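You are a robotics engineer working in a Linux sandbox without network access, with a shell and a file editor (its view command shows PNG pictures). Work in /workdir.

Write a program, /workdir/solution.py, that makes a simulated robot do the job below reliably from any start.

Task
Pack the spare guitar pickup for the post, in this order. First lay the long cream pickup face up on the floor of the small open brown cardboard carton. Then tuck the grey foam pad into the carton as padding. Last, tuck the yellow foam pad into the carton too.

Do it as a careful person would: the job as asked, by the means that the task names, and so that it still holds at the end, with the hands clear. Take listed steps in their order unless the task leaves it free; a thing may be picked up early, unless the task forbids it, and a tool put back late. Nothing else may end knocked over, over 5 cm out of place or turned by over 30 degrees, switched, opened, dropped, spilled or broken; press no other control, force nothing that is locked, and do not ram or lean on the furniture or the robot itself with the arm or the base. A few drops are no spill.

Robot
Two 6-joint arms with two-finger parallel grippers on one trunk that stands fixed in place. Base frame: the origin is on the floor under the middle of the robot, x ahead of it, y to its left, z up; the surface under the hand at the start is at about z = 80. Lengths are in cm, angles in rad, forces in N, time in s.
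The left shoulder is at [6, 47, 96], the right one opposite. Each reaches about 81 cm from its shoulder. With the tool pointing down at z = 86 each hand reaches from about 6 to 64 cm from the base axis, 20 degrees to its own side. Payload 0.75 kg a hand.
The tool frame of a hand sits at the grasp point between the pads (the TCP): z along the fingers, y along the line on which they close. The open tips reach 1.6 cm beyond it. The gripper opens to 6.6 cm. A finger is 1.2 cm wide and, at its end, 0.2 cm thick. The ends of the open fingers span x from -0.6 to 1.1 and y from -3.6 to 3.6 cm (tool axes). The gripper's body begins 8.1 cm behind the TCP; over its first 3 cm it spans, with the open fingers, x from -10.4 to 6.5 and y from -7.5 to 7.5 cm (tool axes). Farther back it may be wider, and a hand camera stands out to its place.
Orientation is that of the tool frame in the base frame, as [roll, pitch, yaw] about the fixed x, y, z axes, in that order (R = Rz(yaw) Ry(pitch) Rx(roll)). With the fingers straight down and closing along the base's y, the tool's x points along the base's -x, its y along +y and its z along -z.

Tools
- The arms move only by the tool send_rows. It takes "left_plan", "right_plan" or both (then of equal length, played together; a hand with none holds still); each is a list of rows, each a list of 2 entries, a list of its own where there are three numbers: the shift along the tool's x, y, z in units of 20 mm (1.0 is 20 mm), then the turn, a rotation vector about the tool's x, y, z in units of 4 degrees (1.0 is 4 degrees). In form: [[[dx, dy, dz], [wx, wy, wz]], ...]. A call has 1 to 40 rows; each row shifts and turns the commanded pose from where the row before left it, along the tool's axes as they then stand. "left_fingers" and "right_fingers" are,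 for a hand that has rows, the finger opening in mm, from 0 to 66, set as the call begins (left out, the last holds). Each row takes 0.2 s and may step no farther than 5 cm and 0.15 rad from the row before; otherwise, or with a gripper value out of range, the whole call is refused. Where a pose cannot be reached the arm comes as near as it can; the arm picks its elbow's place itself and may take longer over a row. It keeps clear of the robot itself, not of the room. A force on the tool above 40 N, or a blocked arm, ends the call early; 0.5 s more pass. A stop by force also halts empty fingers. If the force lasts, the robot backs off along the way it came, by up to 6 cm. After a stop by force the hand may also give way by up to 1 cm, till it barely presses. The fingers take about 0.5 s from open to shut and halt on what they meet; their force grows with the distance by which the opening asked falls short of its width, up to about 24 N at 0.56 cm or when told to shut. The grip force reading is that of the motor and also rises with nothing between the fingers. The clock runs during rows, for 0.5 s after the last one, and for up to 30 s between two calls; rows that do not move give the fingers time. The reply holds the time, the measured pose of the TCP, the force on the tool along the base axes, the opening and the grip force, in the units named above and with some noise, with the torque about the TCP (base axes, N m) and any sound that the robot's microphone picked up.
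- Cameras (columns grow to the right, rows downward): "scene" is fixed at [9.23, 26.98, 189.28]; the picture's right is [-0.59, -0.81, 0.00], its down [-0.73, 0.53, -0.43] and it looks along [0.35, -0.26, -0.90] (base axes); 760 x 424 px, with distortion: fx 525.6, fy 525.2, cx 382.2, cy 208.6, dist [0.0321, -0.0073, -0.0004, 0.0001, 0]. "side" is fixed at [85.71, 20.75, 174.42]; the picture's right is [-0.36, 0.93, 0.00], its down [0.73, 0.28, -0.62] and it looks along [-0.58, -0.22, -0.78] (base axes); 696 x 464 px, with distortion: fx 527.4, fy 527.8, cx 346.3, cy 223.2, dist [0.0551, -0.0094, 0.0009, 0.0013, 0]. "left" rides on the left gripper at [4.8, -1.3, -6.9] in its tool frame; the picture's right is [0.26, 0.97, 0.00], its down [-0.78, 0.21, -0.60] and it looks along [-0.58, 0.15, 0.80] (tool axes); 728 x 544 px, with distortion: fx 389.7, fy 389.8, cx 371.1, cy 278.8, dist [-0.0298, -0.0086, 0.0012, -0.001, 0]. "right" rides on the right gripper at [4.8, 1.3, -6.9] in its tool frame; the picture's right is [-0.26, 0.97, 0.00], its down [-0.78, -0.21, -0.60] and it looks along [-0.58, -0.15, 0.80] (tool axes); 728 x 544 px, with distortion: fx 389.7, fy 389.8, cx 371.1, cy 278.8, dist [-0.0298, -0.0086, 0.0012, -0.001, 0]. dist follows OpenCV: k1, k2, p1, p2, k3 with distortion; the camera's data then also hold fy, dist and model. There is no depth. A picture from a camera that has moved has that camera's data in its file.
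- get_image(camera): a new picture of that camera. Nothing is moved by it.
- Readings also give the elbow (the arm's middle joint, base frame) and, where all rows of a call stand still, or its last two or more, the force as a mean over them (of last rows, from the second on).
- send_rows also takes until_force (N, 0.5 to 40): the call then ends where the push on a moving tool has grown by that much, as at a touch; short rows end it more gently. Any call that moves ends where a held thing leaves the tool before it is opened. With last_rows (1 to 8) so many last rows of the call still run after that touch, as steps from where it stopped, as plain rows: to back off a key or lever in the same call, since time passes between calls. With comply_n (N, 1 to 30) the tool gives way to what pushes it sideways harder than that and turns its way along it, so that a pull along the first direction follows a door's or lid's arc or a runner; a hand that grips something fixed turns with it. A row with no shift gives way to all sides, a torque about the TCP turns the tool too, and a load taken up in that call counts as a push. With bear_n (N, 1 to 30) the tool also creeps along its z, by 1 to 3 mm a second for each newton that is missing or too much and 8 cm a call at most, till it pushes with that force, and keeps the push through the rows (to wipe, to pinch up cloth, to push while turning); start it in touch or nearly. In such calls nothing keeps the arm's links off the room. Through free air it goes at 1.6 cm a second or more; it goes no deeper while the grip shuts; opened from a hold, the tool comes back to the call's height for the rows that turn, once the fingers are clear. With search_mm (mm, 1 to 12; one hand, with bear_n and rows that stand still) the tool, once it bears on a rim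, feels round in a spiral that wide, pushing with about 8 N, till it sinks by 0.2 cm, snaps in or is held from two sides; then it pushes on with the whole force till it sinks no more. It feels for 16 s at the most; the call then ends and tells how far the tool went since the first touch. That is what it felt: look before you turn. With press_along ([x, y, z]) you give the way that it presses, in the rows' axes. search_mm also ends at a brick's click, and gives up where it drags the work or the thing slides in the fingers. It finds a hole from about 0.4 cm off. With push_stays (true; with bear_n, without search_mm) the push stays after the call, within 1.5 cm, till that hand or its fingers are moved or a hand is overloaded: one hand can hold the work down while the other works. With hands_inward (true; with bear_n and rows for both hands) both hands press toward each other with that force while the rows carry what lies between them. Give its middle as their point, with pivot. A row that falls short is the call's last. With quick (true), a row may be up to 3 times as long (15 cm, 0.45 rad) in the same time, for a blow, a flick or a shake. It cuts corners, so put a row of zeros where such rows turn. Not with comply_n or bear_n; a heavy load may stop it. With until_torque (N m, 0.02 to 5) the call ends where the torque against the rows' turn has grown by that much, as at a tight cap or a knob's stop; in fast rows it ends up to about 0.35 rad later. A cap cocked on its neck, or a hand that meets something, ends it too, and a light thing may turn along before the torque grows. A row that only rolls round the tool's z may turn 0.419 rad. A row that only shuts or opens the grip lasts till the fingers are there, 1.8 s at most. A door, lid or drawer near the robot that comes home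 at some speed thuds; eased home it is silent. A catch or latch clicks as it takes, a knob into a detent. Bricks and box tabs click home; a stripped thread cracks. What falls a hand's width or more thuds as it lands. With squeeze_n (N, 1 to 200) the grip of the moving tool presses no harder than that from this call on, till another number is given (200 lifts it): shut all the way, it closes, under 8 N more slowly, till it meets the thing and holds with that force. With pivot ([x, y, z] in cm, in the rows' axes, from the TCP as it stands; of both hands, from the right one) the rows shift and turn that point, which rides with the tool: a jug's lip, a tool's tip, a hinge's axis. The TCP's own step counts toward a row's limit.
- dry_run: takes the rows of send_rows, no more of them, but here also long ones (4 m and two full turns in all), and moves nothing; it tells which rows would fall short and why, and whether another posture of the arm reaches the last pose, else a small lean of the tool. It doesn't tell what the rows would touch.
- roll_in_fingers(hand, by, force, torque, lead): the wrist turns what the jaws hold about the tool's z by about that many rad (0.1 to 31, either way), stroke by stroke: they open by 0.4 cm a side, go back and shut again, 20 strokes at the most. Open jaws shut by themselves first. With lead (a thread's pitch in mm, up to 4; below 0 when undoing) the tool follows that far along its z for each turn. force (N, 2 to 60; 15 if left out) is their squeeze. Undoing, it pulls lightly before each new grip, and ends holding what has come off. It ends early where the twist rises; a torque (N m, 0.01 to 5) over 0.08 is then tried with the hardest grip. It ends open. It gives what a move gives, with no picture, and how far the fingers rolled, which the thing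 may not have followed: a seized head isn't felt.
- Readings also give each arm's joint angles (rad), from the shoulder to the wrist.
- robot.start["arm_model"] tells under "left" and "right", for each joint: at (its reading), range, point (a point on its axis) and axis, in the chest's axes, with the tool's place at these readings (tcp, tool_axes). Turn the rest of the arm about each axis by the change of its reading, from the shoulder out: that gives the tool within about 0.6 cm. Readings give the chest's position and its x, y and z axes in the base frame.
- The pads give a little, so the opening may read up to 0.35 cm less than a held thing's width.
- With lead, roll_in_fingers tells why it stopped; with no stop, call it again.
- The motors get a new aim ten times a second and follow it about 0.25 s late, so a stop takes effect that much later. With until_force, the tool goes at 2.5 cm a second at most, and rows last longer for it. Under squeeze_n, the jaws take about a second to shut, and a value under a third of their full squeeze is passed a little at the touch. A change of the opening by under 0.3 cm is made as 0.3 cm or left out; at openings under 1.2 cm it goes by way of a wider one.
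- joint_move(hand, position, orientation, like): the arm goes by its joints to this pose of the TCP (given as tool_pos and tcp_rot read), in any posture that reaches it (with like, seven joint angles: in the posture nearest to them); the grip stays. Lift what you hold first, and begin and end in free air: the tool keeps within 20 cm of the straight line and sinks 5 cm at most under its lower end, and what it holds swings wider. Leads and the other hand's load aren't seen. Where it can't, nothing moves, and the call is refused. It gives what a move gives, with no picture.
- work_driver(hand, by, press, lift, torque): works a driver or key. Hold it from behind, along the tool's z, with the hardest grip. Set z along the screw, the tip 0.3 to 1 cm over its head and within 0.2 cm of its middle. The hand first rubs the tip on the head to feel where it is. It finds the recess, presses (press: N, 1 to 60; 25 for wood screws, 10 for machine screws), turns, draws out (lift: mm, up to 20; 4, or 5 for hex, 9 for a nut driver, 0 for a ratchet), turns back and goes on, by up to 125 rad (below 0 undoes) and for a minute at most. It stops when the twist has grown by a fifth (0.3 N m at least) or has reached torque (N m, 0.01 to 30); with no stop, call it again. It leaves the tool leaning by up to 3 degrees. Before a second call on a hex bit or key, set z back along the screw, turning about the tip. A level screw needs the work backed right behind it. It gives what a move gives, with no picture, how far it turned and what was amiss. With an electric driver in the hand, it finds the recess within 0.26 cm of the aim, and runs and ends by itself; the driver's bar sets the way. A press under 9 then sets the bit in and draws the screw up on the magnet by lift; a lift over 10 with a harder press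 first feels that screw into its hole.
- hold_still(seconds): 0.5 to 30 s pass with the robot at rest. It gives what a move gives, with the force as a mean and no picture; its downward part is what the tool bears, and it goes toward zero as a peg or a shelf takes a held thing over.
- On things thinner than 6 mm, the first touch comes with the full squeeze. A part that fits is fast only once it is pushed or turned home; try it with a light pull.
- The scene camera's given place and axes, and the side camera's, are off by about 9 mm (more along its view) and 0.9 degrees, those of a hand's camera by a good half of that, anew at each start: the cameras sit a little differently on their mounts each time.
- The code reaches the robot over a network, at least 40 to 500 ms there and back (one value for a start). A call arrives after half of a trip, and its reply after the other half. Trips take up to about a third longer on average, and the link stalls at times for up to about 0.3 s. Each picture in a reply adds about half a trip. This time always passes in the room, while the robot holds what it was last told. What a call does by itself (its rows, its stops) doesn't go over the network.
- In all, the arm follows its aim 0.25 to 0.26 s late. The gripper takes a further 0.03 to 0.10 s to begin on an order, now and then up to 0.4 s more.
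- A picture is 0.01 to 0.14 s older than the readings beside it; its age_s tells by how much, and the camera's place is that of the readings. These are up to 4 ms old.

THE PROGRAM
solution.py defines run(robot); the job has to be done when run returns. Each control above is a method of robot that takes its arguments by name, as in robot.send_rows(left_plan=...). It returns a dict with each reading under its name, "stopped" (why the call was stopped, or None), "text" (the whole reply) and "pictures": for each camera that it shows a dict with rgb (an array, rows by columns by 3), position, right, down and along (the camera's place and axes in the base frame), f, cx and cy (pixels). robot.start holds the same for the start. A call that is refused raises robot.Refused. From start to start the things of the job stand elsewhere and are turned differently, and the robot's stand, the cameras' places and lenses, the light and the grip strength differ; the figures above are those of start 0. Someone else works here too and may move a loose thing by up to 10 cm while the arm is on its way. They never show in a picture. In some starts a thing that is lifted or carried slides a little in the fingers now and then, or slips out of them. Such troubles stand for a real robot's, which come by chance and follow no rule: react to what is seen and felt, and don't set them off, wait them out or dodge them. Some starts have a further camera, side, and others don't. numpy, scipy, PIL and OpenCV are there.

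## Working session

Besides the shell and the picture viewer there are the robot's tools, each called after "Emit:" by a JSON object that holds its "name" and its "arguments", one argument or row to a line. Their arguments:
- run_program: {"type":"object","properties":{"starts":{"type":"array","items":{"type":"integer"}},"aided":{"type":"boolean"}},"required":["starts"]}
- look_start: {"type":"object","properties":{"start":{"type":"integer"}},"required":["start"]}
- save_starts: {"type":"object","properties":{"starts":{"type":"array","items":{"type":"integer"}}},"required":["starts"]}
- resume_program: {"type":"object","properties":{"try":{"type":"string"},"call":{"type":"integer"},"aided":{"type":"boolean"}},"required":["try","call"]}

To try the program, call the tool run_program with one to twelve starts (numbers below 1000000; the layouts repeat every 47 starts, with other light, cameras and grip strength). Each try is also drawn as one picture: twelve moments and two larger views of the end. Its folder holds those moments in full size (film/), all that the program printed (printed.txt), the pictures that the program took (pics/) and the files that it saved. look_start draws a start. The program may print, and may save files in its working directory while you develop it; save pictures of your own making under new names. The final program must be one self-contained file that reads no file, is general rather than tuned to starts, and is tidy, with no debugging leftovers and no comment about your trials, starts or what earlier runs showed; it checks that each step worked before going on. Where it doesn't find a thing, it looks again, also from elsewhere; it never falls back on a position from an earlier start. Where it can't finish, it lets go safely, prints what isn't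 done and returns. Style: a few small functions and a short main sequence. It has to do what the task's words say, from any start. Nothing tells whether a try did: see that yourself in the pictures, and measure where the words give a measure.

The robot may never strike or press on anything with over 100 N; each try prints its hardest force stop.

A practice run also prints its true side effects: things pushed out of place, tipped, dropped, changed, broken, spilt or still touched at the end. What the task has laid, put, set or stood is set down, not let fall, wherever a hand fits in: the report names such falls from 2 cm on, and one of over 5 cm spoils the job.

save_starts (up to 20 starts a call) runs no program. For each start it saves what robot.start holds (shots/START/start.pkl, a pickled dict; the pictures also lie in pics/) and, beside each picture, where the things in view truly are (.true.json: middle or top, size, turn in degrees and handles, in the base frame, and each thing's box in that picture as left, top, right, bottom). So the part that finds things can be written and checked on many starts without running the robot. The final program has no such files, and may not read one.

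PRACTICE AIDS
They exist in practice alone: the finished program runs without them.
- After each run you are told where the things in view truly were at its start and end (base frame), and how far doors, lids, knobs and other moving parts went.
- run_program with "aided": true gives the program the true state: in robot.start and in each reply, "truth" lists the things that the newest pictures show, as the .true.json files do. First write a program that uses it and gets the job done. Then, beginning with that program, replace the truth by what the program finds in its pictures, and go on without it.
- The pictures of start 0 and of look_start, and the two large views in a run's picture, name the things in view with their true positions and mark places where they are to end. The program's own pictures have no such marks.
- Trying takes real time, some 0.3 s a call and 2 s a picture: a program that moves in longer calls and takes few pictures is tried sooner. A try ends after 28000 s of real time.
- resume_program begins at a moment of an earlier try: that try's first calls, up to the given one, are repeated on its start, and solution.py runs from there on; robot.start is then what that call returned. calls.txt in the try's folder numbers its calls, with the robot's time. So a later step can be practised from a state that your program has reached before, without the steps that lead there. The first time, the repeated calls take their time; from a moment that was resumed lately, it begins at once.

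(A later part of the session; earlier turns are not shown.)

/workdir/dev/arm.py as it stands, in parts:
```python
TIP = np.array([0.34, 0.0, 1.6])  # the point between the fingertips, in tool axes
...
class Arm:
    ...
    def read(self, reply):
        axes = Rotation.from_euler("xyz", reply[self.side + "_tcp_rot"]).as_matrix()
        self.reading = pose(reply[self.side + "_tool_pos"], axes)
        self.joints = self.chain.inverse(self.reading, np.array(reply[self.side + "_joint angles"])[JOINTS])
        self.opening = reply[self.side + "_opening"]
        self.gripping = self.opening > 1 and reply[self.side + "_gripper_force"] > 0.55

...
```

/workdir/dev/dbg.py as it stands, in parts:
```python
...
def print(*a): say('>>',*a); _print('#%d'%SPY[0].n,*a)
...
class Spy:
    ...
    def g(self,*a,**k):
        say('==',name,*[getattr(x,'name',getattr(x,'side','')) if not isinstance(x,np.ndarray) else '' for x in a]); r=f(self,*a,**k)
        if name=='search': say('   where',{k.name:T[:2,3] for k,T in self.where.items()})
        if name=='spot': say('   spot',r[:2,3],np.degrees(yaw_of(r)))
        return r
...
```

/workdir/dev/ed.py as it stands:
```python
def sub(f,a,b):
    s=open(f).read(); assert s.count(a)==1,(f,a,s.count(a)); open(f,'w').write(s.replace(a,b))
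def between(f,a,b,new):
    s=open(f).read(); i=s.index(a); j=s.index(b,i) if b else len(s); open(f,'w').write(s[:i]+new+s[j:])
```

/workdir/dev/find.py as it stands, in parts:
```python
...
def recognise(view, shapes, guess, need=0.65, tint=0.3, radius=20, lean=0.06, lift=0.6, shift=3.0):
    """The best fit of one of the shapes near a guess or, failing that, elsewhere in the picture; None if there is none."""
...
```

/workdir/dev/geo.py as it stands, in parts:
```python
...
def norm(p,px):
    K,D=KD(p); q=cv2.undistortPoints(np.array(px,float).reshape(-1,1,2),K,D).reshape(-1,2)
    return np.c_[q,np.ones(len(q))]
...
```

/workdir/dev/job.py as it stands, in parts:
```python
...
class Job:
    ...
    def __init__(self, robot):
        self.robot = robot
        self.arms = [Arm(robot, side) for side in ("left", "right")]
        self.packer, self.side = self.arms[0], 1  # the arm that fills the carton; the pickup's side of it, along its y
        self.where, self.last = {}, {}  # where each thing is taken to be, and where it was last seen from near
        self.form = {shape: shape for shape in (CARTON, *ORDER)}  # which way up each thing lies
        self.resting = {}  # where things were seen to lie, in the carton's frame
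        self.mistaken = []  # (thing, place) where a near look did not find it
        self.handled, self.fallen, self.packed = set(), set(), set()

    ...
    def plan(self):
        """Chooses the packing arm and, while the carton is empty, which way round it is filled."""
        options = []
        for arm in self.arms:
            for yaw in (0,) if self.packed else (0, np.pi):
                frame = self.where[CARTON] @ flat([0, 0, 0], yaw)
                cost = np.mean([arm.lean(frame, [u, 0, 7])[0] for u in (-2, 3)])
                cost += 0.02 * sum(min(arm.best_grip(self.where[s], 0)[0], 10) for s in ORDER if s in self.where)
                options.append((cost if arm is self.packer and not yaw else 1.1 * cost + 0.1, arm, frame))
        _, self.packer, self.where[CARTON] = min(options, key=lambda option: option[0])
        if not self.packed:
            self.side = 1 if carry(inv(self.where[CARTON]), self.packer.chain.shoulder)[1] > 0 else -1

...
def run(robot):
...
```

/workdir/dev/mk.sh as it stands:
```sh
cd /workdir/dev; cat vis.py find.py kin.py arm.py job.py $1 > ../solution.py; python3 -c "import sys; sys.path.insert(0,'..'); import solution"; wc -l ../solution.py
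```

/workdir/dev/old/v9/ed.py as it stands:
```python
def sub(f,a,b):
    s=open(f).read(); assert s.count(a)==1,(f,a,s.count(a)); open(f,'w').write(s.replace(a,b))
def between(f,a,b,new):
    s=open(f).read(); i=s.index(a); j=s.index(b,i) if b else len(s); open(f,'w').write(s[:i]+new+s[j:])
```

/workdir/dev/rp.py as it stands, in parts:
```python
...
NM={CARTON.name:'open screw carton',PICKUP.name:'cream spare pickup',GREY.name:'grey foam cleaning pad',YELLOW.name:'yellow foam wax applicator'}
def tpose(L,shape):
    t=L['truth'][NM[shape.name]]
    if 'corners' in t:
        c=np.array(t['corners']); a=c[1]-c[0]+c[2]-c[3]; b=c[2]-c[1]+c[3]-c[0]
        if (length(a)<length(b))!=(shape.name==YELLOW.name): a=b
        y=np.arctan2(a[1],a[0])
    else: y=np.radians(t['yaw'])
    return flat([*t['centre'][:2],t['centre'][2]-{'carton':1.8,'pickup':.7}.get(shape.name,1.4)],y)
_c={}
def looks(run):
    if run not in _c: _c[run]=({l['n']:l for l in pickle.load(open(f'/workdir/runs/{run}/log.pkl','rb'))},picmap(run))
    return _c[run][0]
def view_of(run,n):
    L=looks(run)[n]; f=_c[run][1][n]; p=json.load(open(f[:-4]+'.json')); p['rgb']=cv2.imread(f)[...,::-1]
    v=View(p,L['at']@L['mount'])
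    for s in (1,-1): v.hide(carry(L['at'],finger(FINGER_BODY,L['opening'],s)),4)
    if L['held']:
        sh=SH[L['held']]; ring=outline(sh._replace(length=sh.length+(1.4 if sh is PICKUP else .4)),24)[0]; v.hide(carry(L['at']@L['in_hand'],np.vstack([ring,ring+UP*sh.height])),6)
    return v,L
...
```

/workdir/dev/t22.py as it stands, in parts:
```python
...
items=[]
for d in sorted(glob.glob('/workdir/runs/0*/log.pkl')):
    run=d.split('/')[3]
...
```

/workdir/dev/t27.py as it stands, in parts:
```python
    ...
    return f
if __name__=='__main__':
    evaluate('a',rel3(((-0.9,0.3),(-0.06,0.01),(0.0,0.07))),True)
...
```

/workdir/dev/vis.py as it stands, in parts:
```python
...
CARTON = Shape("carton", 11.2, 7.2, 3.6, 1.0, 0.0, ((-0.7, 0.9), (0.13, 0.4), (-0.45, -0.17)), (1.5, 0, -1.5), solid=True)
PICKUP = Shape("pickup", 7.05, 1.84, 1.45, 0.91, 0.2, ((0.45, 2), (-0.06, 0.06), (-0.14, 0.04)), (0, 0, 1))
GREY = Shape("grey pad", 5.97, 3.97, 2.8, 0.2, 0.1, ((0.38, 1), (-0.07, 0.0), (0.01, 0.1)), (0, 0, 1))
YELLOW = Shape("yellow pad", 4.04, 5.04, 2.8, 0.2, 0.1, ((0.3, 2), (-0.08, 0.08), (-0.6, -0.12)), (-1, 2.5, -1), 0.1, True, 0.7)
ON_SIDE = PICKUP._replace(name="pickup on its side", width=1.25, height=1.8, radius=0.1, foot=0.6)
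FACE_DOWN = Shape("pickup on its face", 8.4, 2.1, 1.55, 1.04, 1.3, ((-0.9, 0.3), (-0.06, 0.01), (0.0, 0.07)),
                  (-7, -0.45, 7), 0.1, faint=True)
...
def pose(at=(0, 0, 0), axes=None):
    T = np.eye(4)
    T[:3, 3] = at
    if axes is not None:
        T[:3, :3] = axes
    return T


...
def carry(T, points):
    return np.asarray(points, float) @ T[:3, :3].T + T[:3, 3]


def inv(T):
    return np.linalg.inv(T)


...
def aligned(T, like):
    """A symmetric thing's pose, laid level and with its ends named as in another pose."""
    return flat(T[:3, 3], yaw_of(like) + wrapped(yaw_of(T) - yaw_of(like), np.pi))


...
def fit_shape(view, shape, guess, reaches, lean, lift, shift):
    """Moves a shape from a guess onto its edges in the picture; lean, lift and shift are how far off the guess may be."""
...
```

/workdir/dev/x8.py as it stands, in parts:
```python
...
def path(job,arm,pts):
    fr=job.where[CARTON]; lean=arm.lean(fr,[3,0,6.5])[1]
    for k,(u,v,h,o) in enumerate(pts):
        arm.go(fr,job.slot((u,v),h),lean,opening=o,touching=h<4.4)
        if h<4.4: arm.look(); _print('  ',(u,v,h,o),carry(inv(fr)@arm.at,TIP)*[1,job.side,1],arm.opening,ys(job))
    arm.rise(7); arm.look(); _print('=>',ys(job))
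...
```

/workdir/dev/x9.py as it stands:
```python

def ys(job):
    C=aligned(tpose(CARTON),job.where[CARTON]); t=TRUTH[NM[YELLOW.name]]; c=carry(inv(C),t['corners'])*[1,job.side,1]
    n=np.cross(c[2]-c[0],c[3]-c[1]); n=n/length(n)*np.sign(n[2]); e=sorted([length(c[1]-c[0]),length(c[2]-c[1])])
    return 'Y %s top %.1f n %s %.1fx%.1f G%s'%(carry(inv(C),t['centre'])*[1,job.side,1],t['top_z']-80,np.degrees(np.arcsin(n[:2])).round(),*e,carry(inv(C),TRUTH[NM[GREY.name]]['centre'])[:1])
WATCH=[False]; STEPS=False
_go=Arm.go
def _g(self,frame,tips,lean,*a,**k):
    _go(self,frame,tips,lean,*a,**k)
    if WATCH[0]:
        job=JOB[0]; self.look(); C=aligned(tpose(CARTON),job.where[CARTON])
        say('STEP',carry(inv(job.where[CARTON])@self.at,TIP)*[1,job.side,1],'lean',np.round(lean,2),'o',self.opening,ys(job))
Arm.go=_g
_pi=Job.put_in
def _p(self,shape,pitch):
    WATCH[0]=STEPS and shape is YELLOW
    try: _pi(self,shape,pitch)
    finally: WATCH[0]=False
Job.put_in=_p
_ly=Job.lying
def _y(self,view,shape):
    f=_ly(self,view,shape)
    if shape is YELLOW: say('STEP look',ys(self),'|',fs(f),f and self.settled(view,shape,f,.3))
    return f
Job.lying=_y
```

View /tmp/m1.png

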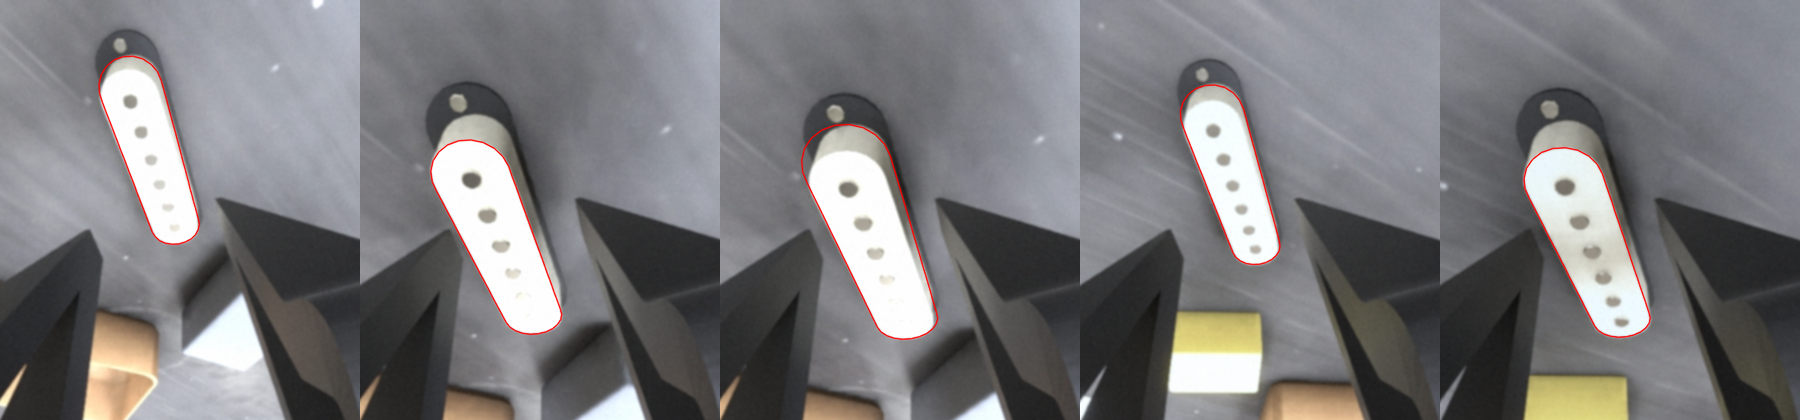

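```bash
cd /workdir/dev; nproc; cat > t32.py <<'EOF'
exec(open('rp.py').read())
from multiprocessing import Pool
runs=sorted(os.path.basename(os.path.dirname(f)) for f in glob.glob('/workdir/runs/0*/log.pkl') if int(os.path.basename(os.path.dirname(f))[:3])>=24)
VAR={'v0':[PICKUP],'glare':[PICKUP._replace(glare=.7)],'solid':[PICKUP._replace(solid=True)],'g2':[PICKUP._replace(gamma=2.0)],'g2glare':[PICKUP._replace(gamma=2.0,glare=.4)]}
def work(run):
    out=[]
    try:
        Ls=looks(run)
        if not os.path.exists(f'/workdir/runs/{run}/pics/003_scene.png') and not os.path.exists(f'/workdir/runs/{run}/pics/002_scene.png'): return out
        k=0
        for n,L in Ls.items():
            for c in L.get('calls',[]):
                names,solid,guess,kw,place,res=c
                if names!=['pickup'] or not res or not L['truth']: continue
                k+=1
                if k>9: continue
                v,_=view_of(run,n); v.place=place
                r={}
                for name,sh in VAR.items():
                    f=recognise(v,sh,guess,**kw); r[name]=f and (f.pose,f.ends,f.sides)
                out.append((run,n,kw,L['truth'][NM['pickup']]['centre'],carry(L['at'],TIP)[2]-80,'need' in kw and kw.get('radius',20),r))
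    except Exception as e: print(run,repr(e))
    return out
if __name__=='__main__':
    R=sum(Pool(os.cpu_count()).map(work,runs,1),[]); pickle.dump(R,open('/tmp/t32.pkl','wb')); print(len(runs),len(R))
EOF
time OMP_NUM_THREADS=1 OPENBLAS_NUM_THREADS=1 python3 t32.py
```

```text
2
52 99
real	0m15.584s
user	0m26.362s
sys	0m1.492s
```

```bash
cd /workdir/dev; python3 - <<'EOF'
from ed import *
sub('t32.py',"""        if not os.path.exists(f'/workdir/runs/{run}/pics/003_scene.png') and not os.path.exists(f'/workdir/runs/{run}/pics/002_scene.png'): return out
""","""        if any(n not in _c[run][1] for n in Ls) or int(run[:3]) in (42,43,45,46): return out
""")
sub('t32.py',">=24)",">=10)")
sub('t32.py',"if k>9","if k>6")
EOF
time OMP_NUM_THREADS=1 OPENBLAS_NUM_THREADS=1 python3 t32.py | tail -8
cat > t33.py <<'EOF'
import pickle,numpy as np
np.set_printoptions(precision=2,suppress=True,linewidth=200)
R=[r for r in pickle.load(open('/tmp/t32.pkl','rb')) if r[5]!=8 and r[3][2]<80.8]
for name in R[0][-1]:
    ok=[r for r in R if r[-1][name] and r[4]<8]; z=np.array([r[-1][name][0][2,3]-80 for r in ok]); e=np.array([r[-1][name][1] for r in ok]); s=np.array([r[-1][name][2] for r in ok])
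    d=[np.linalg.norm(a[-1][name][0][:3,3]-b[-1][name][0][:3,3]) for a,b in zip(ok,ok[1:]) if a[0]==b[0] and b[1]-a[1]<=4]
    print(name,len(ok),sum(not r[-1][name] for r in R),'z',np.percentile(z,[2,10,50,90,98]),'ends',e.mean().round(3),(e<.92).sum(),'sides',s.mean().round(3),'step',np.percentile(d,[50,90,97,100]))
for r in R:
    f=r[-1]
    if all(f.values()) and max(np.linalg.norm(f['v0'][0][:3,3]-g[0][:3,3]) for k,g in f.items() if k!='solid')>.35: print(r[0],r[1],'h%.0f'%r[4],' | '.join('%s z%.1f e%.2f'%(k,g[0][2,3]-80,g[1]) for k,g in f.items()))
EOF
python3 t33.py
```

```text
109 432
v0 323 0 z [-0.13  0.    0.13  0.44  0.76] ends 0.992 14 sides 0.999 step [0.09 0.24 2.97 8.51]
glare 323 0 z [-0.35 -0.22 -0.01  0.31  0.54] ends 0.998 2 sides 1.0 step [0.14 0.27 2.97 8.64]
solid 319 4 z [-0.33 -0.18  0.06  0.35  0.67] ends 0.976 45 sides 0.996 step [0.11 0.55 1.57 8.67]
g2 323 0 z [-0.19 -0.07  0.07  0.37  0.68] ends 0.998 2 sides 1.0 step [0.09 0.21 2.96 8.55]
g2glare 323 0 z [-0.37 -0.25 -0.04  0.28  0.52] ends 0.999 1 sides 1.0 step [0.14 0.26 2.98 8.66]
013_start10 11 h11 v0 z0.2 e1.00 | glare z-0.2 e1.00 | solid z0.1 e1.00 | g2 z0.1 e1.00 | g2glare z-0.4 e0.86
013_start12 9 h11 v0 z0.0 e1.00 | glare z-0.1 e1.00 | solid z-0.2 e1.00 | g2 z-0.2 e1.00 | g2glare z-0.4 e1.00
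013_start16 9 h9 v0 z0.1 e1.00 | glare z-0.3 e1.00 | solid z0.0 e1.00 | g2 z-0.0 e1.00 | g2glare z-0.3 e1.00
013_start16 11 h7 v0 z0.0 e1.00 | glare z-0.2 e1.00 | solid z0.1 e1.00 | g2 z-0.0 e1.00 | g2glare z-0.2 e1.00
013_start16 25 h7 v0 z0.0 e1.00 | glare z-0.2 e1.00 | solid z-0.0 e1.00 | g2 z-0.1 e1.00 | g2glare z-0.3 e1.00
013_start16 27 h4 v0 z0.1 e1.00 | glare z-0.2 e1.00 | solid z0.0 e1.00 | g2 z-0.0 e1.00 | g2glare z-0.2 e1.00
013_start7 9 h10 v0 z0.1 e1.00 | glare z-0.3 e1.00 | solid z0.1 e1.00 | g2 z-0.0 e1.00 | g2glare z-0.3 e1.00
013_start7 42 h8 v0 z0.0 e1.00 | glare z-0.5 e1.00 | solid z-0.1 e1.00 | g2 z-0.1 e1.00 | g2glare z-0.5 e1.00
013_start8 13 h11 v0 z0.3 e1.00 | glare z-0.4 e1.00 | solid z0.2 e1.00 | g2 z0.1 e1.00 | g2glare z-0.5 e1.00
013_start8 22 h11 v0 z0.4 e1.00 | glare z-0.4 e1.00 | solid z-0.8 e1.00 | g2 z0.2 e1.00 | g2glare z-0.5 e1.00
013_start8 24 h11 v0 z0.2 e1.00 | glare z-0.5 e1.00 | solid z-0.1 e1.00 | g2 z-0.0 e1.00 | g2glare z-0.6 e1.00
013_start8 26 h7 v0 z0.2 e1.00 | glare z-0.2 e1.00 | solid z-0.3 e1.00 | g2 z0.1 e1.00 | g2glare z-0.2 e1.00
013_start9 9 h10 v0 z0.1 e1.00 | glare z-0.4 e1.00 | solid z-0.3 e1.00 | g2 z-0.1 e1.00 | g2glare z-0.4 e1.00
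013_start9 11 h7 v0 z-0.1 e1.00 | glare z-0.4 e1.00 | solid z-0.1 e1.00 | g2 z-0.2 e1.00 | g2glare z-0.4 e1.00
014_start10 11 h11 v0 z0.2 e1.00 | glare z-0.2 e1.00 | solid z0.1 e1.00 | g2 z0.1 e1.00 | g2glare z-0.3 e1.00
014_start12 9 h11 v0 z-0.0 e1.00 | glare z-0.1 e1.00 | solid z-0.2 e1.00 | g2 z-0.2 e1.00 | g2glare z-0.4 e1.00
014_start12 82 h7 v0 z0.0 e1.00 | glare z-0.3 e1.00 | solid z-0.1 e1.00 | g2 z-0.1 e1.00 | g2glare z-0.4 e1.00
014_start4 11 h11 v0 z0.5 e1.00 | glare z-0.1 e1.00 | solid z-0.1 e1.00 | g2 z0.3 e1.00 | g2glare z-0.1 e1.00
014_start4 13 h7 v0 z0.4 e1.00 | glare z0.1 e1.00 | solid z0.0 e0.95 | g2 z0.3 e1.00 | g2glare z0.0 e1.00
014_start4 15 h5 v0 z0.6 e1.00 | glare z0.3 e1.00 | solid z-0.1 e1.00 | g2 z0.5 e1.00 | g2glare z0.3 e1.00
014_start9 9 h10 v0 z0.1 e0.95 | glare z-0.4 e0.95 | solid z-0.3 e1.00 | g2 z-0.1 e0.91 | g2glare z-0.4 e0.95
014_start9 11 h7 v0 z-0.1 e1.00 | glare z-0.4 e1.00 | solid z-0.1 e1.00 | g2 z-0.2 e1.00 | g2glare z-0.5 e1.00
015_start12 7 h11 v0 z0.0 e1.00 | glare z-0.7 e1.00 | solid z-0.1 e1.00 | g2 z-0.2 e1.00 | g2glare z-0.7 e1.00
015_start12 56 h7 v0 z0.0 e1.00 | glare z-0.3 e1.00 | solid z-0.0 e1.00 | g2 z-0.1 e1.00 | g2glare z-0.3 e1.00
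015_start13 7 h10 v0 z0.2 e1.00 | glare z-0.2 e1.00 | solid z0.1 e1.00 | g2 z0.1 e1.00 | g2glare z-0.3 e1.00
015_start4 9 h11 v0 z0.5 e1.00 | glare z-0.1 e1.00 | solid z-0.1 e1.00 | g2 z0.3 e1.00 | g2glare z-0.2 e1.00
015_start7 7 h10 v0 z0.1 e1.00 | glare z-0.4 e1.00 | solid z0.0 e1.00 | g2 z-0.0 e1.00 | g2glare z-0.4 e1.00
016_start10 9 h11 v0 z0.2 e1.00 | glare z-0.4 e1.00 | solid z0.1 e1.00 | g2 z0.0 e1.00 | g2glare z-0.3 e1.00
016_start4 9 h11 v0 z0.5 e1.00 | glare z-0.1 e1.00 | solid z-0.1 e1.00 | g2 z0.3 e1.00 | g2glare z-0.2 e1.00
016_start4 11 h7 v0 z0.4 e1.00 | glare z0.1 e1.00 | solid z0.1 e0.95 | g2 z0.3 e1.00 | g2glare z0.1 e1.00
016_start7 7 h10 v0 z0.1 e1.00 | glare z-0.4 e1.00 | solid z0.0 e0.95 | g2 z-0.0 e1.00 | g2glare z-0.4 e1.00
018_start14 9 h11 v0 z0.0 e1.00 | glare z-0.8 e1.00 | solid z-0.5 e1.00 | g2 z-0.1 e1.00 | g2glare z-0.9 e1.00
018_start15 9 h11 v0 z0.3 e1.00 | glare z-0.3 e1.00 | solid z0.1 e1.00 | g2 z0.2 e1.00 | g2glare z-0.3 e1.00
018_start15 11 h12 v0 z0.3 e1.00 | glare z-0.5 e1.00 | solid z-0.1 e1.00 | g2 z0.1 e1.00 | g2glare z-0.5 e1.00
018_start17 7 h10 v0 z0.4 e1.00 | glare z-0.1 e1.00 | solid z0.0 e1.00 | g2 z0.3 e1.00 | g2glare z-0.1 e1.00
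018_start17 11 h4 v0 z0.3 e1.00 | glare z0.0 e1.00 | solid z0.3 e1.00 | g2 z0.2 e1.00 | g2glare z-0.0 e1.00
018_start18 7 h11 v0 z0.5 e1.00 | glare z-0.0 e1.00 | solid z-0.0 e1.00 | g2 z0.3 e1.00 | g2glare z-0.0 e1.00
018_start18 9 h7 v0 z0.2 e1.00 | glare z-0.2 e1.00 | solid z-0.0 e1.00 | g2 z0.1 e0.95 | g2glare z-0.2 e1.00
018_start18 13 h1 v0 z0.1 e0.68 | glare z-0.1 e1.00 | solid z-0.0 e1.00 | g2 z-0.1 e1.00 | g2glare z-0.1 e1.00
018_start19 9 h11 v0 z0.2 e0.95 | glare z-0.6 e1.00 | solid z0.1 e1.00 | g2 z-0.0 e1.00 | g2glare z-0.7 e1.00
018_start19 11 h11 v0 z0.2 e1.00 | glare z-0.4 e1.00 | solid z0.2 e1.00 | g2 z0.1 e1.00 | g2glare z-0.4 e1.00
018_start19 28 h11 v0 z0.1 e1.00 | glare z-0.7 e1.00 | solid z0.1 e1.00 | g2 z-0.1 e1.00 | g2glare z-0.7 e1.00
018_start19 32 h4 v0 z0.3 e0.91 | glare z-0.2 e1.00 | solid z0.2 e1.00 | g2 z0.0 e1.00 | g2glare z-0.2 e1.00
018_start20 9 h10 v0 z-0.0 e1.00 | glare z-0.2 e1.00 | solid z-0.9 e0.95 | g2 z-0.2 e1.00 | g2glare z-0.4 e1.00
018_start21 14 h11 v0 z0.6 e1.00 | glare z-0.5 e1.00 | solid z0.2 e1.00 | g2 z0.4 e1.00 | g2glare z-0.5 e1.00
018_start21 16 h12 v0 z0.5 e1.00 | glare z-0.2 e1.00 | solid z0.2 e1.00 | g2 z0.4 e1.00 | g2glare z-0.3 e1.00
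018_start22 9 h11 v0 z-0.3 e1.00 | glare z-0.9 e1.00 | solid z-0.5 e1.00 | g2 z-0.5 e1.00 | g2glare z-1.0 e1.00
018_start22 11 h11 v0 z-0.3 e1.00 | glare z-0.7 e1.00 | solid z-0.7 e1.00 | g2 z-0.4 e1.00 | g2glare z-0.8 e1.00
019_start23 10 h11 v0 z0.3 e1.00 | glare z-0.6 e0.86 | solid z0.0 e1.00 | g2 z0.2 e1.00 | g2glare z-0.7 e0.86
019_start23 12 h8 v0 z0.5 e1.00 | glare z0.1 e1.00 | solid z-0.0 e0.91 | g2 z0.3 e1.00 | g2glare z0.1 e1.00
019_start23 14 h5 v0 z0.6 e1.00 | glare z0.3 e1.00 | solid z-0.1 e1.00 | g2 z0.5 e1.00 | g2glare z0.2 e1.00
019_start23 17 h5 v0 z0.5 e1.00 | glare z0.2 e1.00 | solid z-0.1 e0.95 | g2 z0.3 e1.00 | g2glare z0.2 e1.00
019_start24 8 h11 v0 z0.3 e1.00 | glare z-0.1 e1.00 | solid z0.1 e1.00 | g2 z0.2 e1.00 | g2glare z-0.1 e1.00
019_start25 10 h11 v0 z-0.0 e1.00 | glare z-0.6 e1.00 | solid z-0.3 e1.00 | g2 z-0.1 e1.00 | g2glare z-0.7 e1.00
019_start25 12 h8 v0 z0.1 e1.00 | glare z-0.3 e1.00 | solid z0.0 e1.00 | g2 z0.0 e1.00 | g2glare z-0.3 e1.00
019_start26 10 h11 v0 z0.2 e1.00 | glare z-0.2 e1.00 | solid z0.1 e1.00 | g2 z0.1 e1.00 | g2glare z-0.3 e1.00
019_start27 8 h11 v0 z0.4 e1.00 | glare z0.0 e1.00 | solid z-0.1 e1.00 | g2 z0.3 e1.00 | g2glare z-0.0 e1.00
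019_start27 51 h7 v0 z0.4 e1.00 | glare z0.1 e1.00 | solid z-0.1 e0.95 | g2 z0.3 e1.00 | g2glare z0.0 e1.00
019_start27 53 h5 v0 z0.4 e1.00 | glare z0.1 e1.00 | solid z0.3 e1.00 | g2 z0.3 e1.00 | g2glare z0.1 e1.00
019_start28 8 h11 v0 z-0.1 e1.00 | glare z-0.7 e1.00 | solid z-0.2 e1.00 | g2 z-0.3 e1.00 | g2glare z-0.8 e1.00
019_start29 11 h11 v0 z-0.1 e1.00 | glare z-0.5 e1.00 | solid z-0.1 e1.00 | g2 z-0.2 e1.00 | g2glare z-0.5 e1.00
019_start29 13 h7 v0 z0.1 e0.91 | glare z-0.3 e1.00 | solid z-0.0 e1.00 | g2 z-0.1 e1.00 | g2glare z-0.4 e1.00
019_start29 15 h4 v0 z0.1 e0.86 | glare z-0.3 e1.00 | solid z-0.0 e1.00 | g2 z-0.1 e1.00 | g2glare z-0.3 e1.00
019_start29 32 h7 v0 z0.4 e1.00 | glare z0.0 e1.00 | solid z0.3 e1.00 | g2 z0.3 e1.00 | g2glare z0.0 e1.00
019_start29 48 h7 v0 z0.1 e1.00 | glare z-0.2 e1.00 | solid z-0.1 e1.00 | g2 z-0.1 e1.00 | g2glare z-0.2 e1.00
019_start30 10 h11 v0 z-0.1 e1.00 | glare z-0.5 e1.00 | solid z-0.3 e1.00 | g2 z-0.3 e1.00 | g2glare z-0.6 e1.00
020_start16 10 h10 v0 z0.1 e1.00 | glare z-0.3 e1.00 | solid z-0.0 e1.00 | g2 z-0.1 e1.00 | g2glare z-0.3 e1.00
020_start16 12 h7 v0 z-0.0 e1.00 | glare z-0.3 e1.00 | solid z-0.0 e1.00 | g2 z-0.1 e1.00 | g2glare z-0.3 e1.00
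020_start18 8 h11 v0 z0.4 e1.00 | glare z-0.2 e1.00 | solid z-0.1 e1.00 | g2 z0.3 e1.00 | g2glare z-0.3 e1.00
020_start18 14 h1 v0 z0.2 e0.64 | glare z-0.1 e1.00 | solid z-0.0 e1.00 | g2 z-0.1 e0.95 | g2glare z-0.1 e1.00
020_start27 8 h11 v0 z0.4 e1.00 | glare z0.0 e1.00 | solid z-0.1 e1.00 | g2 z0.3 e1.00 | g2glare z-0.0 e1.00
020_start27 26 h7 v0 z0.3 e1.00 | glare z-0.1 e1.00 | solid z-0.1 e0.95 | g2 z0.2 e1.00 | g2glare z-0.1 e1.00
020_start31 8 h10 v0 z-0.2 e1.00 | glare z-0.7 e1.00 | solid z-0.4 e1.00 | g2 z-0.3 e1.00 | g2glare z-1.1 e0.86
020_start32 10 h11 v0 z-0.0 e1.00 | glare z-0.5 e1.00 | solid z-0.0 e1.00 | g2 z-0.2 e1.00 | g2glare z-0.6 e1.00
020_start32 14 h4 v0 z0.3 e0.91 | glare z0.0 e1.00 | solid z0.1 e1.00 | g2 z0.1 e1.00 | g2glare z-0.0 e1.00
020_start33 10 h11 v0 z0.1 e1.00 | glare z-0.6 e1.00 | solid z0.2 e1.00 | g2 z-0.1 e1.00 | g2glare z-0.6 e1.00
020_start33 12 h7 v0 z0.2 e1.00 | glare z-0.1 e1.00 | solid z-0.1 e0.91 | g2 z0.1 e1.00 | g2glare z-0.2 e1.00
022_start2 10 h11 v0 z0.2 e1.00 | glare z-0.1 e1.00 | solid z-0.1 e1.00 | g2 z0.1 e1.00 | g2glare z-0.2 e1.00
022_start4 10 h11 v0 z0.5 e1.00 | glare z-0.1 e1.00 | solid z-0.0 e1.00 | g2 z0.3 e1.00 | g2glare z-0.1 e1.00
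022_start4 12 h7 v0 z0.4 e1.00 | glare z0.1 e1.00 | solid z0.1 e1.00 | g2 z0.3 e1.00 | g2glare z0.1 e1.00
023_start11 8 h11 v0 z-0.1 e1.00 | glare z-0.6 e1.00 | solid z-0.2 e1.00 | g2 z-0.3 e1.00 | g2glare z-0.6 e1.00
023_start4 10 h11 v0 z0.5 e1.00 | glare z-0.1 e1.00 | solid z-0.1 e1.00 | g2 z0.3 e1.00 | g2glare z-0.1 e1.00
023_start4 12 h7 v0 z0.4 e1.00 | glare z0.1 e1.00 | solid z0.1 e0.95 | g2 z0.3 e1.00 | g2glare z0.1 e1.00
023_start5 8 h11 v0 z0.0 e1.00 | glare z-0.4 e1.00 | solid z-0.2 e1.00 | g2 z-0.1 e1.00 | g2glare z-0.4 e1.00
024_start11 8 h11 v0 z-0.1 e1.00 | glare z-0.6 e1.00 | solid z-0.2 e1.00 | g2 z-0.2 e1.00 | g2glare z-0.6 e1.00
024_start2 10 h11 v0 z0.2 e1.00 | glare z-0.1 e1.00 | solid z-0.2 e1.00 | g2 z0.1 e1.00 | g2glare z-0.2 e1.00
024_start5 8 h11 v0 z0.0 e1.00 | glare z-0.4 e1.00 | solid z-0.2 e1.00 | g2 z-0.1 e1.00 | g2glare z-0.4 e1.00
024_start6 11 h11 v0 z0.1 e1.00 | glare z-0.3 e1.00 | solid z-0.1 e1.00 | g2 z-0.1 e1.00 | g2glare z-0.4 e1.00
025_start11 8 h11 v0 z-0.1 e1.00 | glare z-0.6 e1.00 | solid z-0.2 e1.00 | g2 z-0.2 e1.00 | g2glare z-0.6 e1.00
025_start13 8 h10 v0 z0.3 e1.00 | glare z-0.2 e1.00 | solid z0.0 e1.00 | g2 z0.1 e1.00 | g2glare z-0.3 e1.00
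025_start13 10 h8 v0 z0.2 e1.00 | glare z-0.1 e1.00 | solid z0.2 e1.00 | g2 z0.1 e1.00 | g2glare z-0.1 e1.00
025_start6 11 h11 v0 z0.1 e1.00 | glare z-0.3 e1.00 | solid z-0.0 e1.00 | g2 z-0.0 e1.00 | g2glare z-0.4 e1.00
026_start11 8 h11 v0 z-0.2 e1.00 | glare z-0.6 e1.00 | solid z-0.2 e1.00 | g2 z-0.3 e1.00 | g2glare z-0.6 e1.00
026_start13 8 h10 v0 z0.3 e1.00 | glare z-0.3 e1.00 | solid z-0.3 e1.00 | g2 z0.1 e1.00 | g2glare z-0.3 e1.00
026_start13 10 h8 v0 z0.2 e1.00 | glare z-0.1 e1.00 | solid z0.2 e1.00 | g2 z0.1 e1.00 | g2glare z-0.2 e1.00
026_start6 11 h11 v0 z0.1 e1.00 | glare z-0.3 e1.00 | solid z-0.1 e1.00 | g2 z-0.1 e1.00 | g2glare z-0.4 e1.00
034_start38 10 h11 v0 z0.7 e1.00 | glare z0.2 e1.00 | solid z0.1 e1.00 | g2 z0.5 e1.00 | g2glare z0.1 e1.00
034_start39 8 h11 v0 z-0.1 e1.00 | glare z-0.5 e1.00 | solid z-0.2 e1.00 | g2 z-0.2 e1.00 | g2glare z-0.5 e1.00
035_start25 10 h11 v0 z0.1 e1.00 | glare z-0.6 e1.00 | solid z-0.5 e1.00 | g2 z-0.0 e1.00 | g2glare z-0.7 e1.00
035_start25 12 h8 v0 z0.1 e1.00 | glare z-0.3 e1.00 | solid z0.1 e1.00 | g2 z0.0 e1.00 | g2glare z-0.3 e1.00
035_start38 10 h11 v0 z0.6 e1.00 | glare z0.2 e1.00 | solid z0.1 e1.00 | g2 z0.5 e1.00 | g2glare z0.1 e1.00
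035_start38 12 h7 v0 z0.8 e1.00 | glare z0.4 e1.00 | solid z-0.4 e0.95 | g2 z0.7 e1.00 | g2glare z0.4 e1.00
035_start57 8 h11 v0 z0.5 e1.00 | glare z-0.3 e1.00 | solid z-0.2 e1.00 | g2 z0.3 e1.00 | g2glare z-0.3 e1.00
035_start85 14 h12 v0 z0.9 e1.00 | glare z0.1 e1.00 | solid z0.3 e1.00 | g2 z0.7 e1.00 | g2glare z0.1 e1.00
035_start85 16 h12 v0 z0.9 e1.00 | glare z0.1 e1.00 | solid z0.5 e1.00 | g2 z0.7 e1.00 | g2glare z0.1 e1.00
035_start85 18 h12 v0 z1.2 e1.00 | glare z0.8 e1.00 | solid z0.4 e1.00 | g2 z1.1 e1.00 | g2glare z0.8 e1.00
035_start85 21 h12 v0 z1.0 e1.00 | glare z0.4 e1.00 | solid z0.5 e1.00 | g2 z0.8 e1.00 | g2glare z0.3 e1.00
035_start85 27 h12 v0 z0.9 e1.00 | glare z0.2 e1.00 | solid z0.5 e0.91 | g2 z0.7 e1.00 | g2glare z0.1 e1.00
035_start85 36 h12 v0 z0.7 e1.00 | glare z-0.1 e1.00 | solid z0.0 e1.00 | g2 z0.6 e1.00 | g2glare z-0.1 e1.00
040_start106 9 h11 v0 z0.2 e1.00 | glare z-0.6 e1.00 | solid z0.1 e1.00 | g2 z-0.0 e1.00 | g2glare z-0.6 e1.00
040_start112 8 h11 v0 z0.0 e1.00 | glare z-0.5 e1.00 | solid z-0.1 e1.00 | g2 z-0.1 e1.00 | g2glare z-0.6 e1.00
040_start114 10 h8 v0 z0.0 e1.00 | glare z-0.3 e1.00 | solid z-0.1 e1.00 | g2 z-0.2 e1.00 | g2glare z-0.5 e1.00
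040_start114 12 h7 v0 z0.1 e1.00 | glare z-0.2 e1.00 | solid z0.1 e1.00 | g2 z-0.0 e1.00 | g2glare z-0.2 e1.00
040_start117 8 h10 v0 z0.4 e1.00 | glare z-0.3 e1.00 | solid z0.0 e1.00 | g2 z0.2 e1.00 | g2glare z-0.4 e1.00
040_start117 10 h8 v0 z0.4 e1.00 | glare z0.1 e1.00 | solid z0.1 e0.95 | g2 z0.3 e1.00 | g2glare z0.0 e1.00
040_start117 63 h7 v0 z0.3 e1.00 | glare z-0.0 e1.00 | solid z-0.0 e1.00 | g2 z0.2 e1.00 | g2glare z-0.0 e1.00
040_start85 11 h11 v0 z0.7 e1.00 | glare z0.1 e1.00 | solid z0.4 e1.00 | g2 z0.5 e1.00 | g2glare z0.0 e1.00
040_start85 13 h11 v0 z0.8 e1.00 | glare z0.3 e1.00 | solid z0.4 e1.00 | g2 z0.6 e1.00 | g2glare z0.3 e1.00
040_start85 15 h8 v0 z0.6 e1.00 | glare z0.3 e1.00 | solid z0.5 e1.00 | g2 z0.5 e1.00 | g2glare z0.2 e1.00
041_start100 13 h11 v0 z0.4 e1.00 | glare z-0.2 e1.00 | solid z-0.3 e1.00 | g2 z0.2 e1.00 | g2glare z-0.2 e1.00
041_start100 37 h7 v0 z0.0 e1.00 | glare z-0.4 e1.00 | solid z-0.1 e1.00 | g2 z-0.1 e1.00 | g2glare z-0.4 e1.00
041_start101 8 h10 v0 z0.0 e1.00 | glare z-0.4 e1.00 | solid z-0.0 e1.00 | g2 z-0.2 e1.00 | g2glare z-0.4 e1.00
041_start101 10 h8 v0 z0.1 e1.00 | glare z-0.2 e1.00 | solid z-0.2 e1.00 | g2 z-0.0 e1.00 | g2glare z-0.2 e1.00
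041_start102 8 h10 v0 z0.1 e1.00 | glare z-0.4 e1.00 | solid z0.1 e1.00 | g2 z-0.1 e1.00 | g2glare z-0.5 e1.00
041_start102 10 h7 v0 z0.2 e1.00 | glare z-0.1 e1.00 | solid z-0.3 e1.00 | g2 z0.1 e1.00 | g2glare z-0.1 e1.00
041_start102 12 h5 v0 z0.2 e1.00 | glare z-0.1 e1.00 | solid z0.2 e1.00 | g2 z0.1 e1.00 | g2glare z-0.1 e1.00
041_start103 15 h11 v0 z0.0 e1.00 | glare z-0.6 e1.00 | solid z-0.4 e1.00 | g2 z-0.1 e1.00 | g2glare z-0.6 e1.00
041_start103 17 h7 v0 z0.0 e1.00 | glare z-0.3 e1.00 | solid z-0.3 e1.00 | g2 z-0.1 e1.00 | g2glare z-0.3 e1.00
041_start104 10 h11 v0 z0.2 e1.00 | glare z-0.3 e1.00 | solid z-0.1 e1.00 | g2 z0.1 e1.00 | g2glare z-0.4 e1.00
044_start11 8 h11 v0 z-0.0 e1.00 | glare z-0.4 e1.00 | solid z-0.1 e1.00 | g2 z-0.1 e1.00 | g2glare z-0.4 e1.00
044_start19 8 h11 v0 z0.5 e1.00 | glare z-0.1 e1.00 | solid z0.1 e1.00 | g2 z0.3 e1.00 | g2glare z-0.2 e1.00
044_start19 10 h8 v0 z0.3 e1.00 | glare z-0.1 e1.00 | solid z0.2 e1.00 | g2 z0.2 e1.00 | g2glare z-0.1 e1.00
044_start19 60 h8 v0 z0.4 e1.00 | glare z0.1 e1.00 | solid z0.2 e1.00 | g2 z0.4 e1.00 | g2glare z0.1 e1.00
044_start19 62 h5 v0 z0.4 e1.00 | glare z0.1 e1.00 | solid z0.2 e1.00 | g2 z0.3 e1.00 | g2glare z0.0 e1.00
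044_start2 10 h11 v0 z0.2 e1.00 | glare z-0.2 e1.00 | solid z-0.1 e1.00 | g2 z0.0 e1.00 | g2glare z-0.2 e1.00
044_start38 10 h11 v0 z0.7 e1.00 | glare z0.3 e1.00 | solid z0.1 e1.00 | g2 z0.6 e1.00 | g2glare z0.3 e1.00
049_start21 10 h11 v0 z0.1 e1.00 | glare z-0.4 e1.00 | solid z-0.1 e1.00 | g2 z0.0 e1.00 | g2glare z-0.4 e1.00
049_start21 12 h8 v0 z0.2 e1.00 | glare z-0.1 e1.00 | solid z0.1 e1.00 | g2 z0.2 e1.00 | g2glare z-0.2 e1.00
049_start21 34 h7 v0 z0.4 e1.00 | glare z0.0 e1.00 | solid z0.1 e1.00 | g2 z0.3 e1.00 | g2glare z0.0 e1.00
049_start21 36 h5 v0 z0.4 e1.00 | glare z0.1 e1.00 | solid z0.1 e1.00 | g2 z0.4 e1.00 | g2glare z0.1 e1.00
049_start29 11 h11 v0 z-0.1 e1.00 | glare z-0.5 e1.00 | solid z-0.0 e1.00 | g2 z-0.2 e1.00 | g2glare z-0.5 e1.00
049_start29 13 h7 v0 z0.1 e1.00 | glare z-0.3 e1.00 | solid z-0.0 e1.00 | g2 z-0.1 e1.00 | g2glare z-0.4 e1.00
049_start29 15 h5 v0 z0.1 e0.86 | glare z-0.3 e1.00 | solid z-0.0 e1.00 | g2 z-0.0 e1.00 | g2glare z-0.3 e1.00
049_start29 32 h7 v0 z0.4 e1.00 | glare z-0.0 e1.00 | solid z0.3 e1.00 | g2 z0.3 e1.00 | g2glare z-0.1 e1.00
049_start29 34 h5 v0 z0.3 e1.00 | glare z0.0 e1.00 | solid z0.3 e1.00 | g2 z0.3 e1.00 | g2glare z0.0 e1.00
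049_start33 10 h11 v0 z0.1 e1.00 | glare z-0.6 e1.00 | solid z0.1 e1.00 | g2 z-0.0 e1.00 | g2glare z-0.7 e1.00
049_start38 10 h11 v0 z0.7 e1.00 | glare z0.3 e1.00 | solid z0.2 e1.00 | g2 z0.5 e1.00 | g2glare z0.3 e1.00
049_start38 66 h8 v0 z1.0 e1.00 | glare z0.5 e1.00 | solid z0.7 e1.00 | g2 z0.7 e1.00 | g2glare z0.5 e1.00
049_start38 68 h6 v0 z0.9 e0.91 | glare z0.5 e1.00 | solid z0.7 e1.00 | g2 z0.7 e1.00 | g2glare z0.5 e1.00
049_start7 8 h10 v0 z0.0 e1.00 | glare z-0.4 e1.00 | solid z-0.3 e1.00 | g2 z-0.1 e1.00 | g2glare z-0.4 e1.00
049_start7 10 h7 v0 z0.1 e1.00 | glare z-0.1 e1.00 | solid z-0.4 e1.00 | g2 z0.1 e1.00 | g2glare z-0.2 e1.00
049_start7 73 h4 v0 z0.1 e1.00 | glare z-0.2 e1.00 | solid z0.1 e1.00 | g2 z0.0 e1.00 | g2glare z-0.2 e1.00
049_start85 11 h11 v0 z0.6 e1.00 | glare z0.0 e1.00 | solid z0.3 e1.00 | g2 z0.5 e1.00 | g2glare z-0.0 e1.00
049_start85 13 h11 v0 z0.8 e1.00 | glare z0.3 e1.00 | solid z0.4 e1.00 | g2 z0.6 e1.00 | g2glare z0.3 e1.00
049_start85 15 h8 v0 z0.6 e1.00 | glare z0.3 e1.00 | solid z0.5 e1.00 | g2 z0.5 e1.00 | g2glare z0.2 e1.00
real	1m9.961s
user	2m11.961s
sys	0m2.992s
```

```bash
cd /workdir/dev; cat > t34.py <<'EOF'
exec(open('rp.py').read())
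from multiprocessing import Pool
runs=sorted(os.path.basename(os.path.dirname(f)) for f in glob.glob('/workdir/runs/0*/log.pkl') if int(os.path.basename(os.path.dirname(f))[:3])>=14)
def work(run):
    out=[]
    try:
        Ls=looks(run)
        if any(n not in _c[run][1] for n in Ls) or int(run[:3]) in (42,43,45,46): return out
        k=0
        for n,L in Ls.items():
            if L['held']=='pickup' and k<3 and L['truth'] and L['truth'][NM['pickup']].get('tilt',0)<8:
                k+=1; L2=dict(L); L['held']=None; v,_=view_of(run,n); L['held']='pickup'
                out.append((run,n,'hold',None,{g:tuple(fit_shape(v,PICKUP._replace(gamma=g),L['at']@L['in_hand'],(30,20,12,7,4),lean=.15,lift=1.,shift=1.))[1:4] for g in (1.,2.)}))
            for c in L.get('calls',[]):
                names,solid,guess,kw,place,res=c
                if names[0]!='pickup' or kw.get('radius')!=8 or not L['truth']: continue
                C=aligned(tpose(L,CARTON),L['where']['carton']); t=carry(inv(C),L['truth'][NM['pickup']]['centre'])
                if abs(t[0])>4 or abs(t[1])>3: continue
                v,_=view_of(run,n); v.place=place; r={}
                for g in (1.,2.):
                    f=recognise(v,[PICKUP._replace(gamma=g)],guess,**kw); r[g]=f and (inv(L['where']['carton'])@f.pose,f.ends,f.sides)
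                out.append((run,n,'in',t,r))
    except Exception as e: print(run,repr(e))
    return out
if __name__=='__main__':
    R=sum(Pool(2).map(work,runs,1),[])
    for g in (1.,2.):
        I=[r for r in R if r[2]=='in']; ok=[r for r in I if r[-1][g]]; d=np.array([(r[-1][g][0][:3,3]-r[3]+[0,0,.7])*[1,np.sign(r[3][1]),1] for r in ok])
        print(g,'in',len(I),len(ok),'mean',d.mean(0),'sd',d.std(0),'max',abs(d).max(0),'score',np.mean([min(r[-1][g][1:]) for r in ok]).round(3))
        H=[r for r in R if r[2]=='hold']; s=np.array([min(r[-1][g][1:]) for r in H]); print('  hold',len(H),s.mean().round(3),(s>.8).sum())
    print([(r[0],r[1]) for r in R if r[2]=='in' and bool(r[-1][1.])!=bool(r[-1][2.])])
EOF
time OMP_NUM_THREADS=1 OPENBLAS_NUM_THREADS=1 python3 t34.py | tail -12
```

```text
1.0 in 184 176 mean [-0.07  0.03  0.04] sd [0.2  0.23 0.13] max [1.01 1.08 0.79] score 1.0
  hold 222 0.823 130
2.0 in 184 179 mean [ 0.05  0.03 -0.2 ] sd [0.27 0.24 0.26] max [1.59 1.07 2.08] score 0.997
  hold 222 0.88 167
[('026_start13', 67), ('026_start13', 110), ('026_start13', 149)]
real	0m38.051s
user	1m11.655s
sys	0m1.494s
```

```bash
cd /workdir/dev; sed -i 's/for g in (1.,2.)/for g in (1.,1.5,2.)/g' t34.py; cat >> t34.py <<'EOF'
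    for r in R:
        if r[2]=='in' and r[-1][2.] and abs(r[-1][2.][0][2,3]-r[3][2]+.7)>.7: print(r[0],r[1],r[3],[f and (f[0][:3,3].round(1),round(min(f[1:]),2)) for f in r[-1].values()])
EOF
OMP_NUM_THREADS=1 OPENBLAS_NUM_THREADS=1 python3 t34.py | tail -16 | cut -c1-230
python3 - <<'EOF'
from ed import *
between('t32.py',"VAR={","def work","VAR={'v0':[PICKUP],'g15':[PICKUP._replace(gamma=1.5)],'g2':[PICKUP._replace(gamma=2.0)]}\n")
sub('t32.py','if k>6','if k>14')
EOF
OMP_NUM_THREADS=1 OPENBLAS_NUM_THREADS=1 python3 t32.py | tail -1; python3 t33.py | head -3
```

```text
1.0 in 184 176 mean [-0.07  0.03  0.04] sd [0.2  0.23 0.13] max [1.01 1.08 0.79] score 1.0
  hold 222 0.823 130
1.5 in 184 178 mean [-0.    0.03 -0.09] sd [0.26 0.23 0.22] max [1.53 1.07 2.  ] score 0.998
  hold 222 0.855 153
2.0 in 184 179 mean [ 0.05  0.03 -0.2 ] sd [0.27 0.24 0.26] max [1.59 1.07 2.08] score 0.997
  hold 222 0.88 167
[('026_start13', 67), ('026_start13', 110), ('026_start13', 149)]
026_start13 67 [-0.02 -2.33  1.3 ] [None, None, (array([ 1.1, -2.2, -1.3]), np.float64(0.82))]
026_start13 110 [ 0.07 -2.42  1.3 ] [None, (array([ 1.3, -2.3, -1.3]), np.float64(0.86)), (array([ 1.3, -2.3, -1.4]), np.float64(0.82))]
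026_start13 149 [-0.07 -2.46  1.3 ] [None, (array([ 1.5, -2.3, -1.4]), np.float64(0.82)), (array([ 1.5, -2.3, -1.5]), np.float64(0.82))]
109 686
v0 513 0 z [-0.14 -0.    0.13  0.5   0.76] ends 0.991 22 sides 0.998 step [0.08 0.21 1.07 8.51]
g15 513 0 z [-0.17 -0.03  0.09  0.46  0.73] ends 0.996 7 sides 0.999 step [0.08 0.18 1.07 8.53]
g2 513 0 z [-0.19 -0.07  0.06  0.44  0.68] ends 0.998 3 sides 1.0 step [0.08 0.18 1.08 8.55]
```

```bash
cd /workdir/dev; cat > t35.py <<'EOF'
exec(open('rp.py').read())
from multiprocessing import Pool
from collections import Counter
runs=sorted(os.path.basename(os.path.dirname(f)) for f in glob.glob('/workdir/runs/0*/log.pkl') if int(os.path.basename(os.path.dirname(f))[:3])>=14)
def work(run):
    out=[]
    try:
        Ls=looks(run)
        if any(n not in _c[run][1] for n in Ls) or int(run[:3]) in (42,43,45,46): return out
        for n,L in Ls.items():
            for c in L.get('calls',[]):
                names,solid,guess,kw,place,res=c
                if names[0]!='pickup' or len(names)<2 or not L['truth']: continue
                t=L['truth'][NM['pickup']]
                if not 60<t.get('tilt',0)<130 or np.linalg.norm(guess[:2,3]-t['centre'][:2])>9: continue
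                v,_=view_of(run,n); v.place=place; r={}
                for g in (1.,1.5,2.):
                    f=recognise(v,[PICKUP._replace(gamma=g),ON_SIDE,FACE_DOWN],guess,**kw); r[g]=f and (f.shape.name[7:],round(f.pose[2,3]-80,1),round(min(f.ends,f.sides),2))
                out.append((run,n,kw.get('radius'),r))
    except Exception as e: print(run,repr(e))
    return out
if __name__=='__main__':
    R=sum(Pool(2).map(work,runs,1),[])
    for g in (1.,1.5,2.): print(g,Counter(r[-1][g] and r[-1][g][0] for r in R))
    for r in R:
        if any(f and not f[0] for f in r[-1].values()): print(r[:3],[f and (f[0],float(f[1]),float(f[2])) for f in r[-1].values()])
EOF
OMP_NUM_THREADS=1 OPENBLAS_NUM_THREADS=1 python3 t35.py | tail -24 | cut -c1-200
```

```text
1.0 Counter({'on its side': 107, None: 2, '': 1})
1.5 Counter({'on its side': 106, '': 3, None: 1})
2.0 Counter({'on its side': 107, '': 2, None: 1})
('026_start13', 110, 8) [('on its side', 1.6, 0.94), ('', -1.2, 0.86), ('on its side', 1.6, 0.94)]
('044_start19', 118, None) [('', 0.5, 0.92), ('', 0.5, 0.92), ('', 0.5, 0.92)]
('049_start7', 27, 8) [None, ('', -0.5, 0.54), ('', -0.5, 0.54)]
```

```bash
cd /workdir/dev; python3 - <<'EOF'
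from ed import *
sub('vis.py','(-0.14, 0.04)), (0, 0, 1))','(-0.14, 0.04)), (0, 0, 1), 2.0)')
sub('vis.py','radius=0.1, foot=0.6)','radius=0.1, foot=0.6, gamma=1.0)')
sub('job.py','''        self.where, self.last = {}, {}''','''        self.margin = 0.1  # how much better another way of filling it must be; this grows with each change of arms
        self.where, self.last = {}, {}''')
sub('job.py','''                options.append((cost if arm is self.packer and not yaw else 1.1 * cost + 0.1, arm, frame))
        _, self.packer, self.where[CARTON] = min(options, key=lambda option: option[0])
''','''                options.append((cost if arm is self.packer and not yaw else cost + self.margin * (cost + 1), arm, frame))
        _, arm, self.where[CARTON] = min(options, key=lambda option: option[0])
        self.margin += 0.5 * (arm is not self.packer and CARTON in self.last)
        self.packer = arm
''')
EOF
sh mk.sh "dbg.py x9.py"
```

```text
1227 ../solution.py
```

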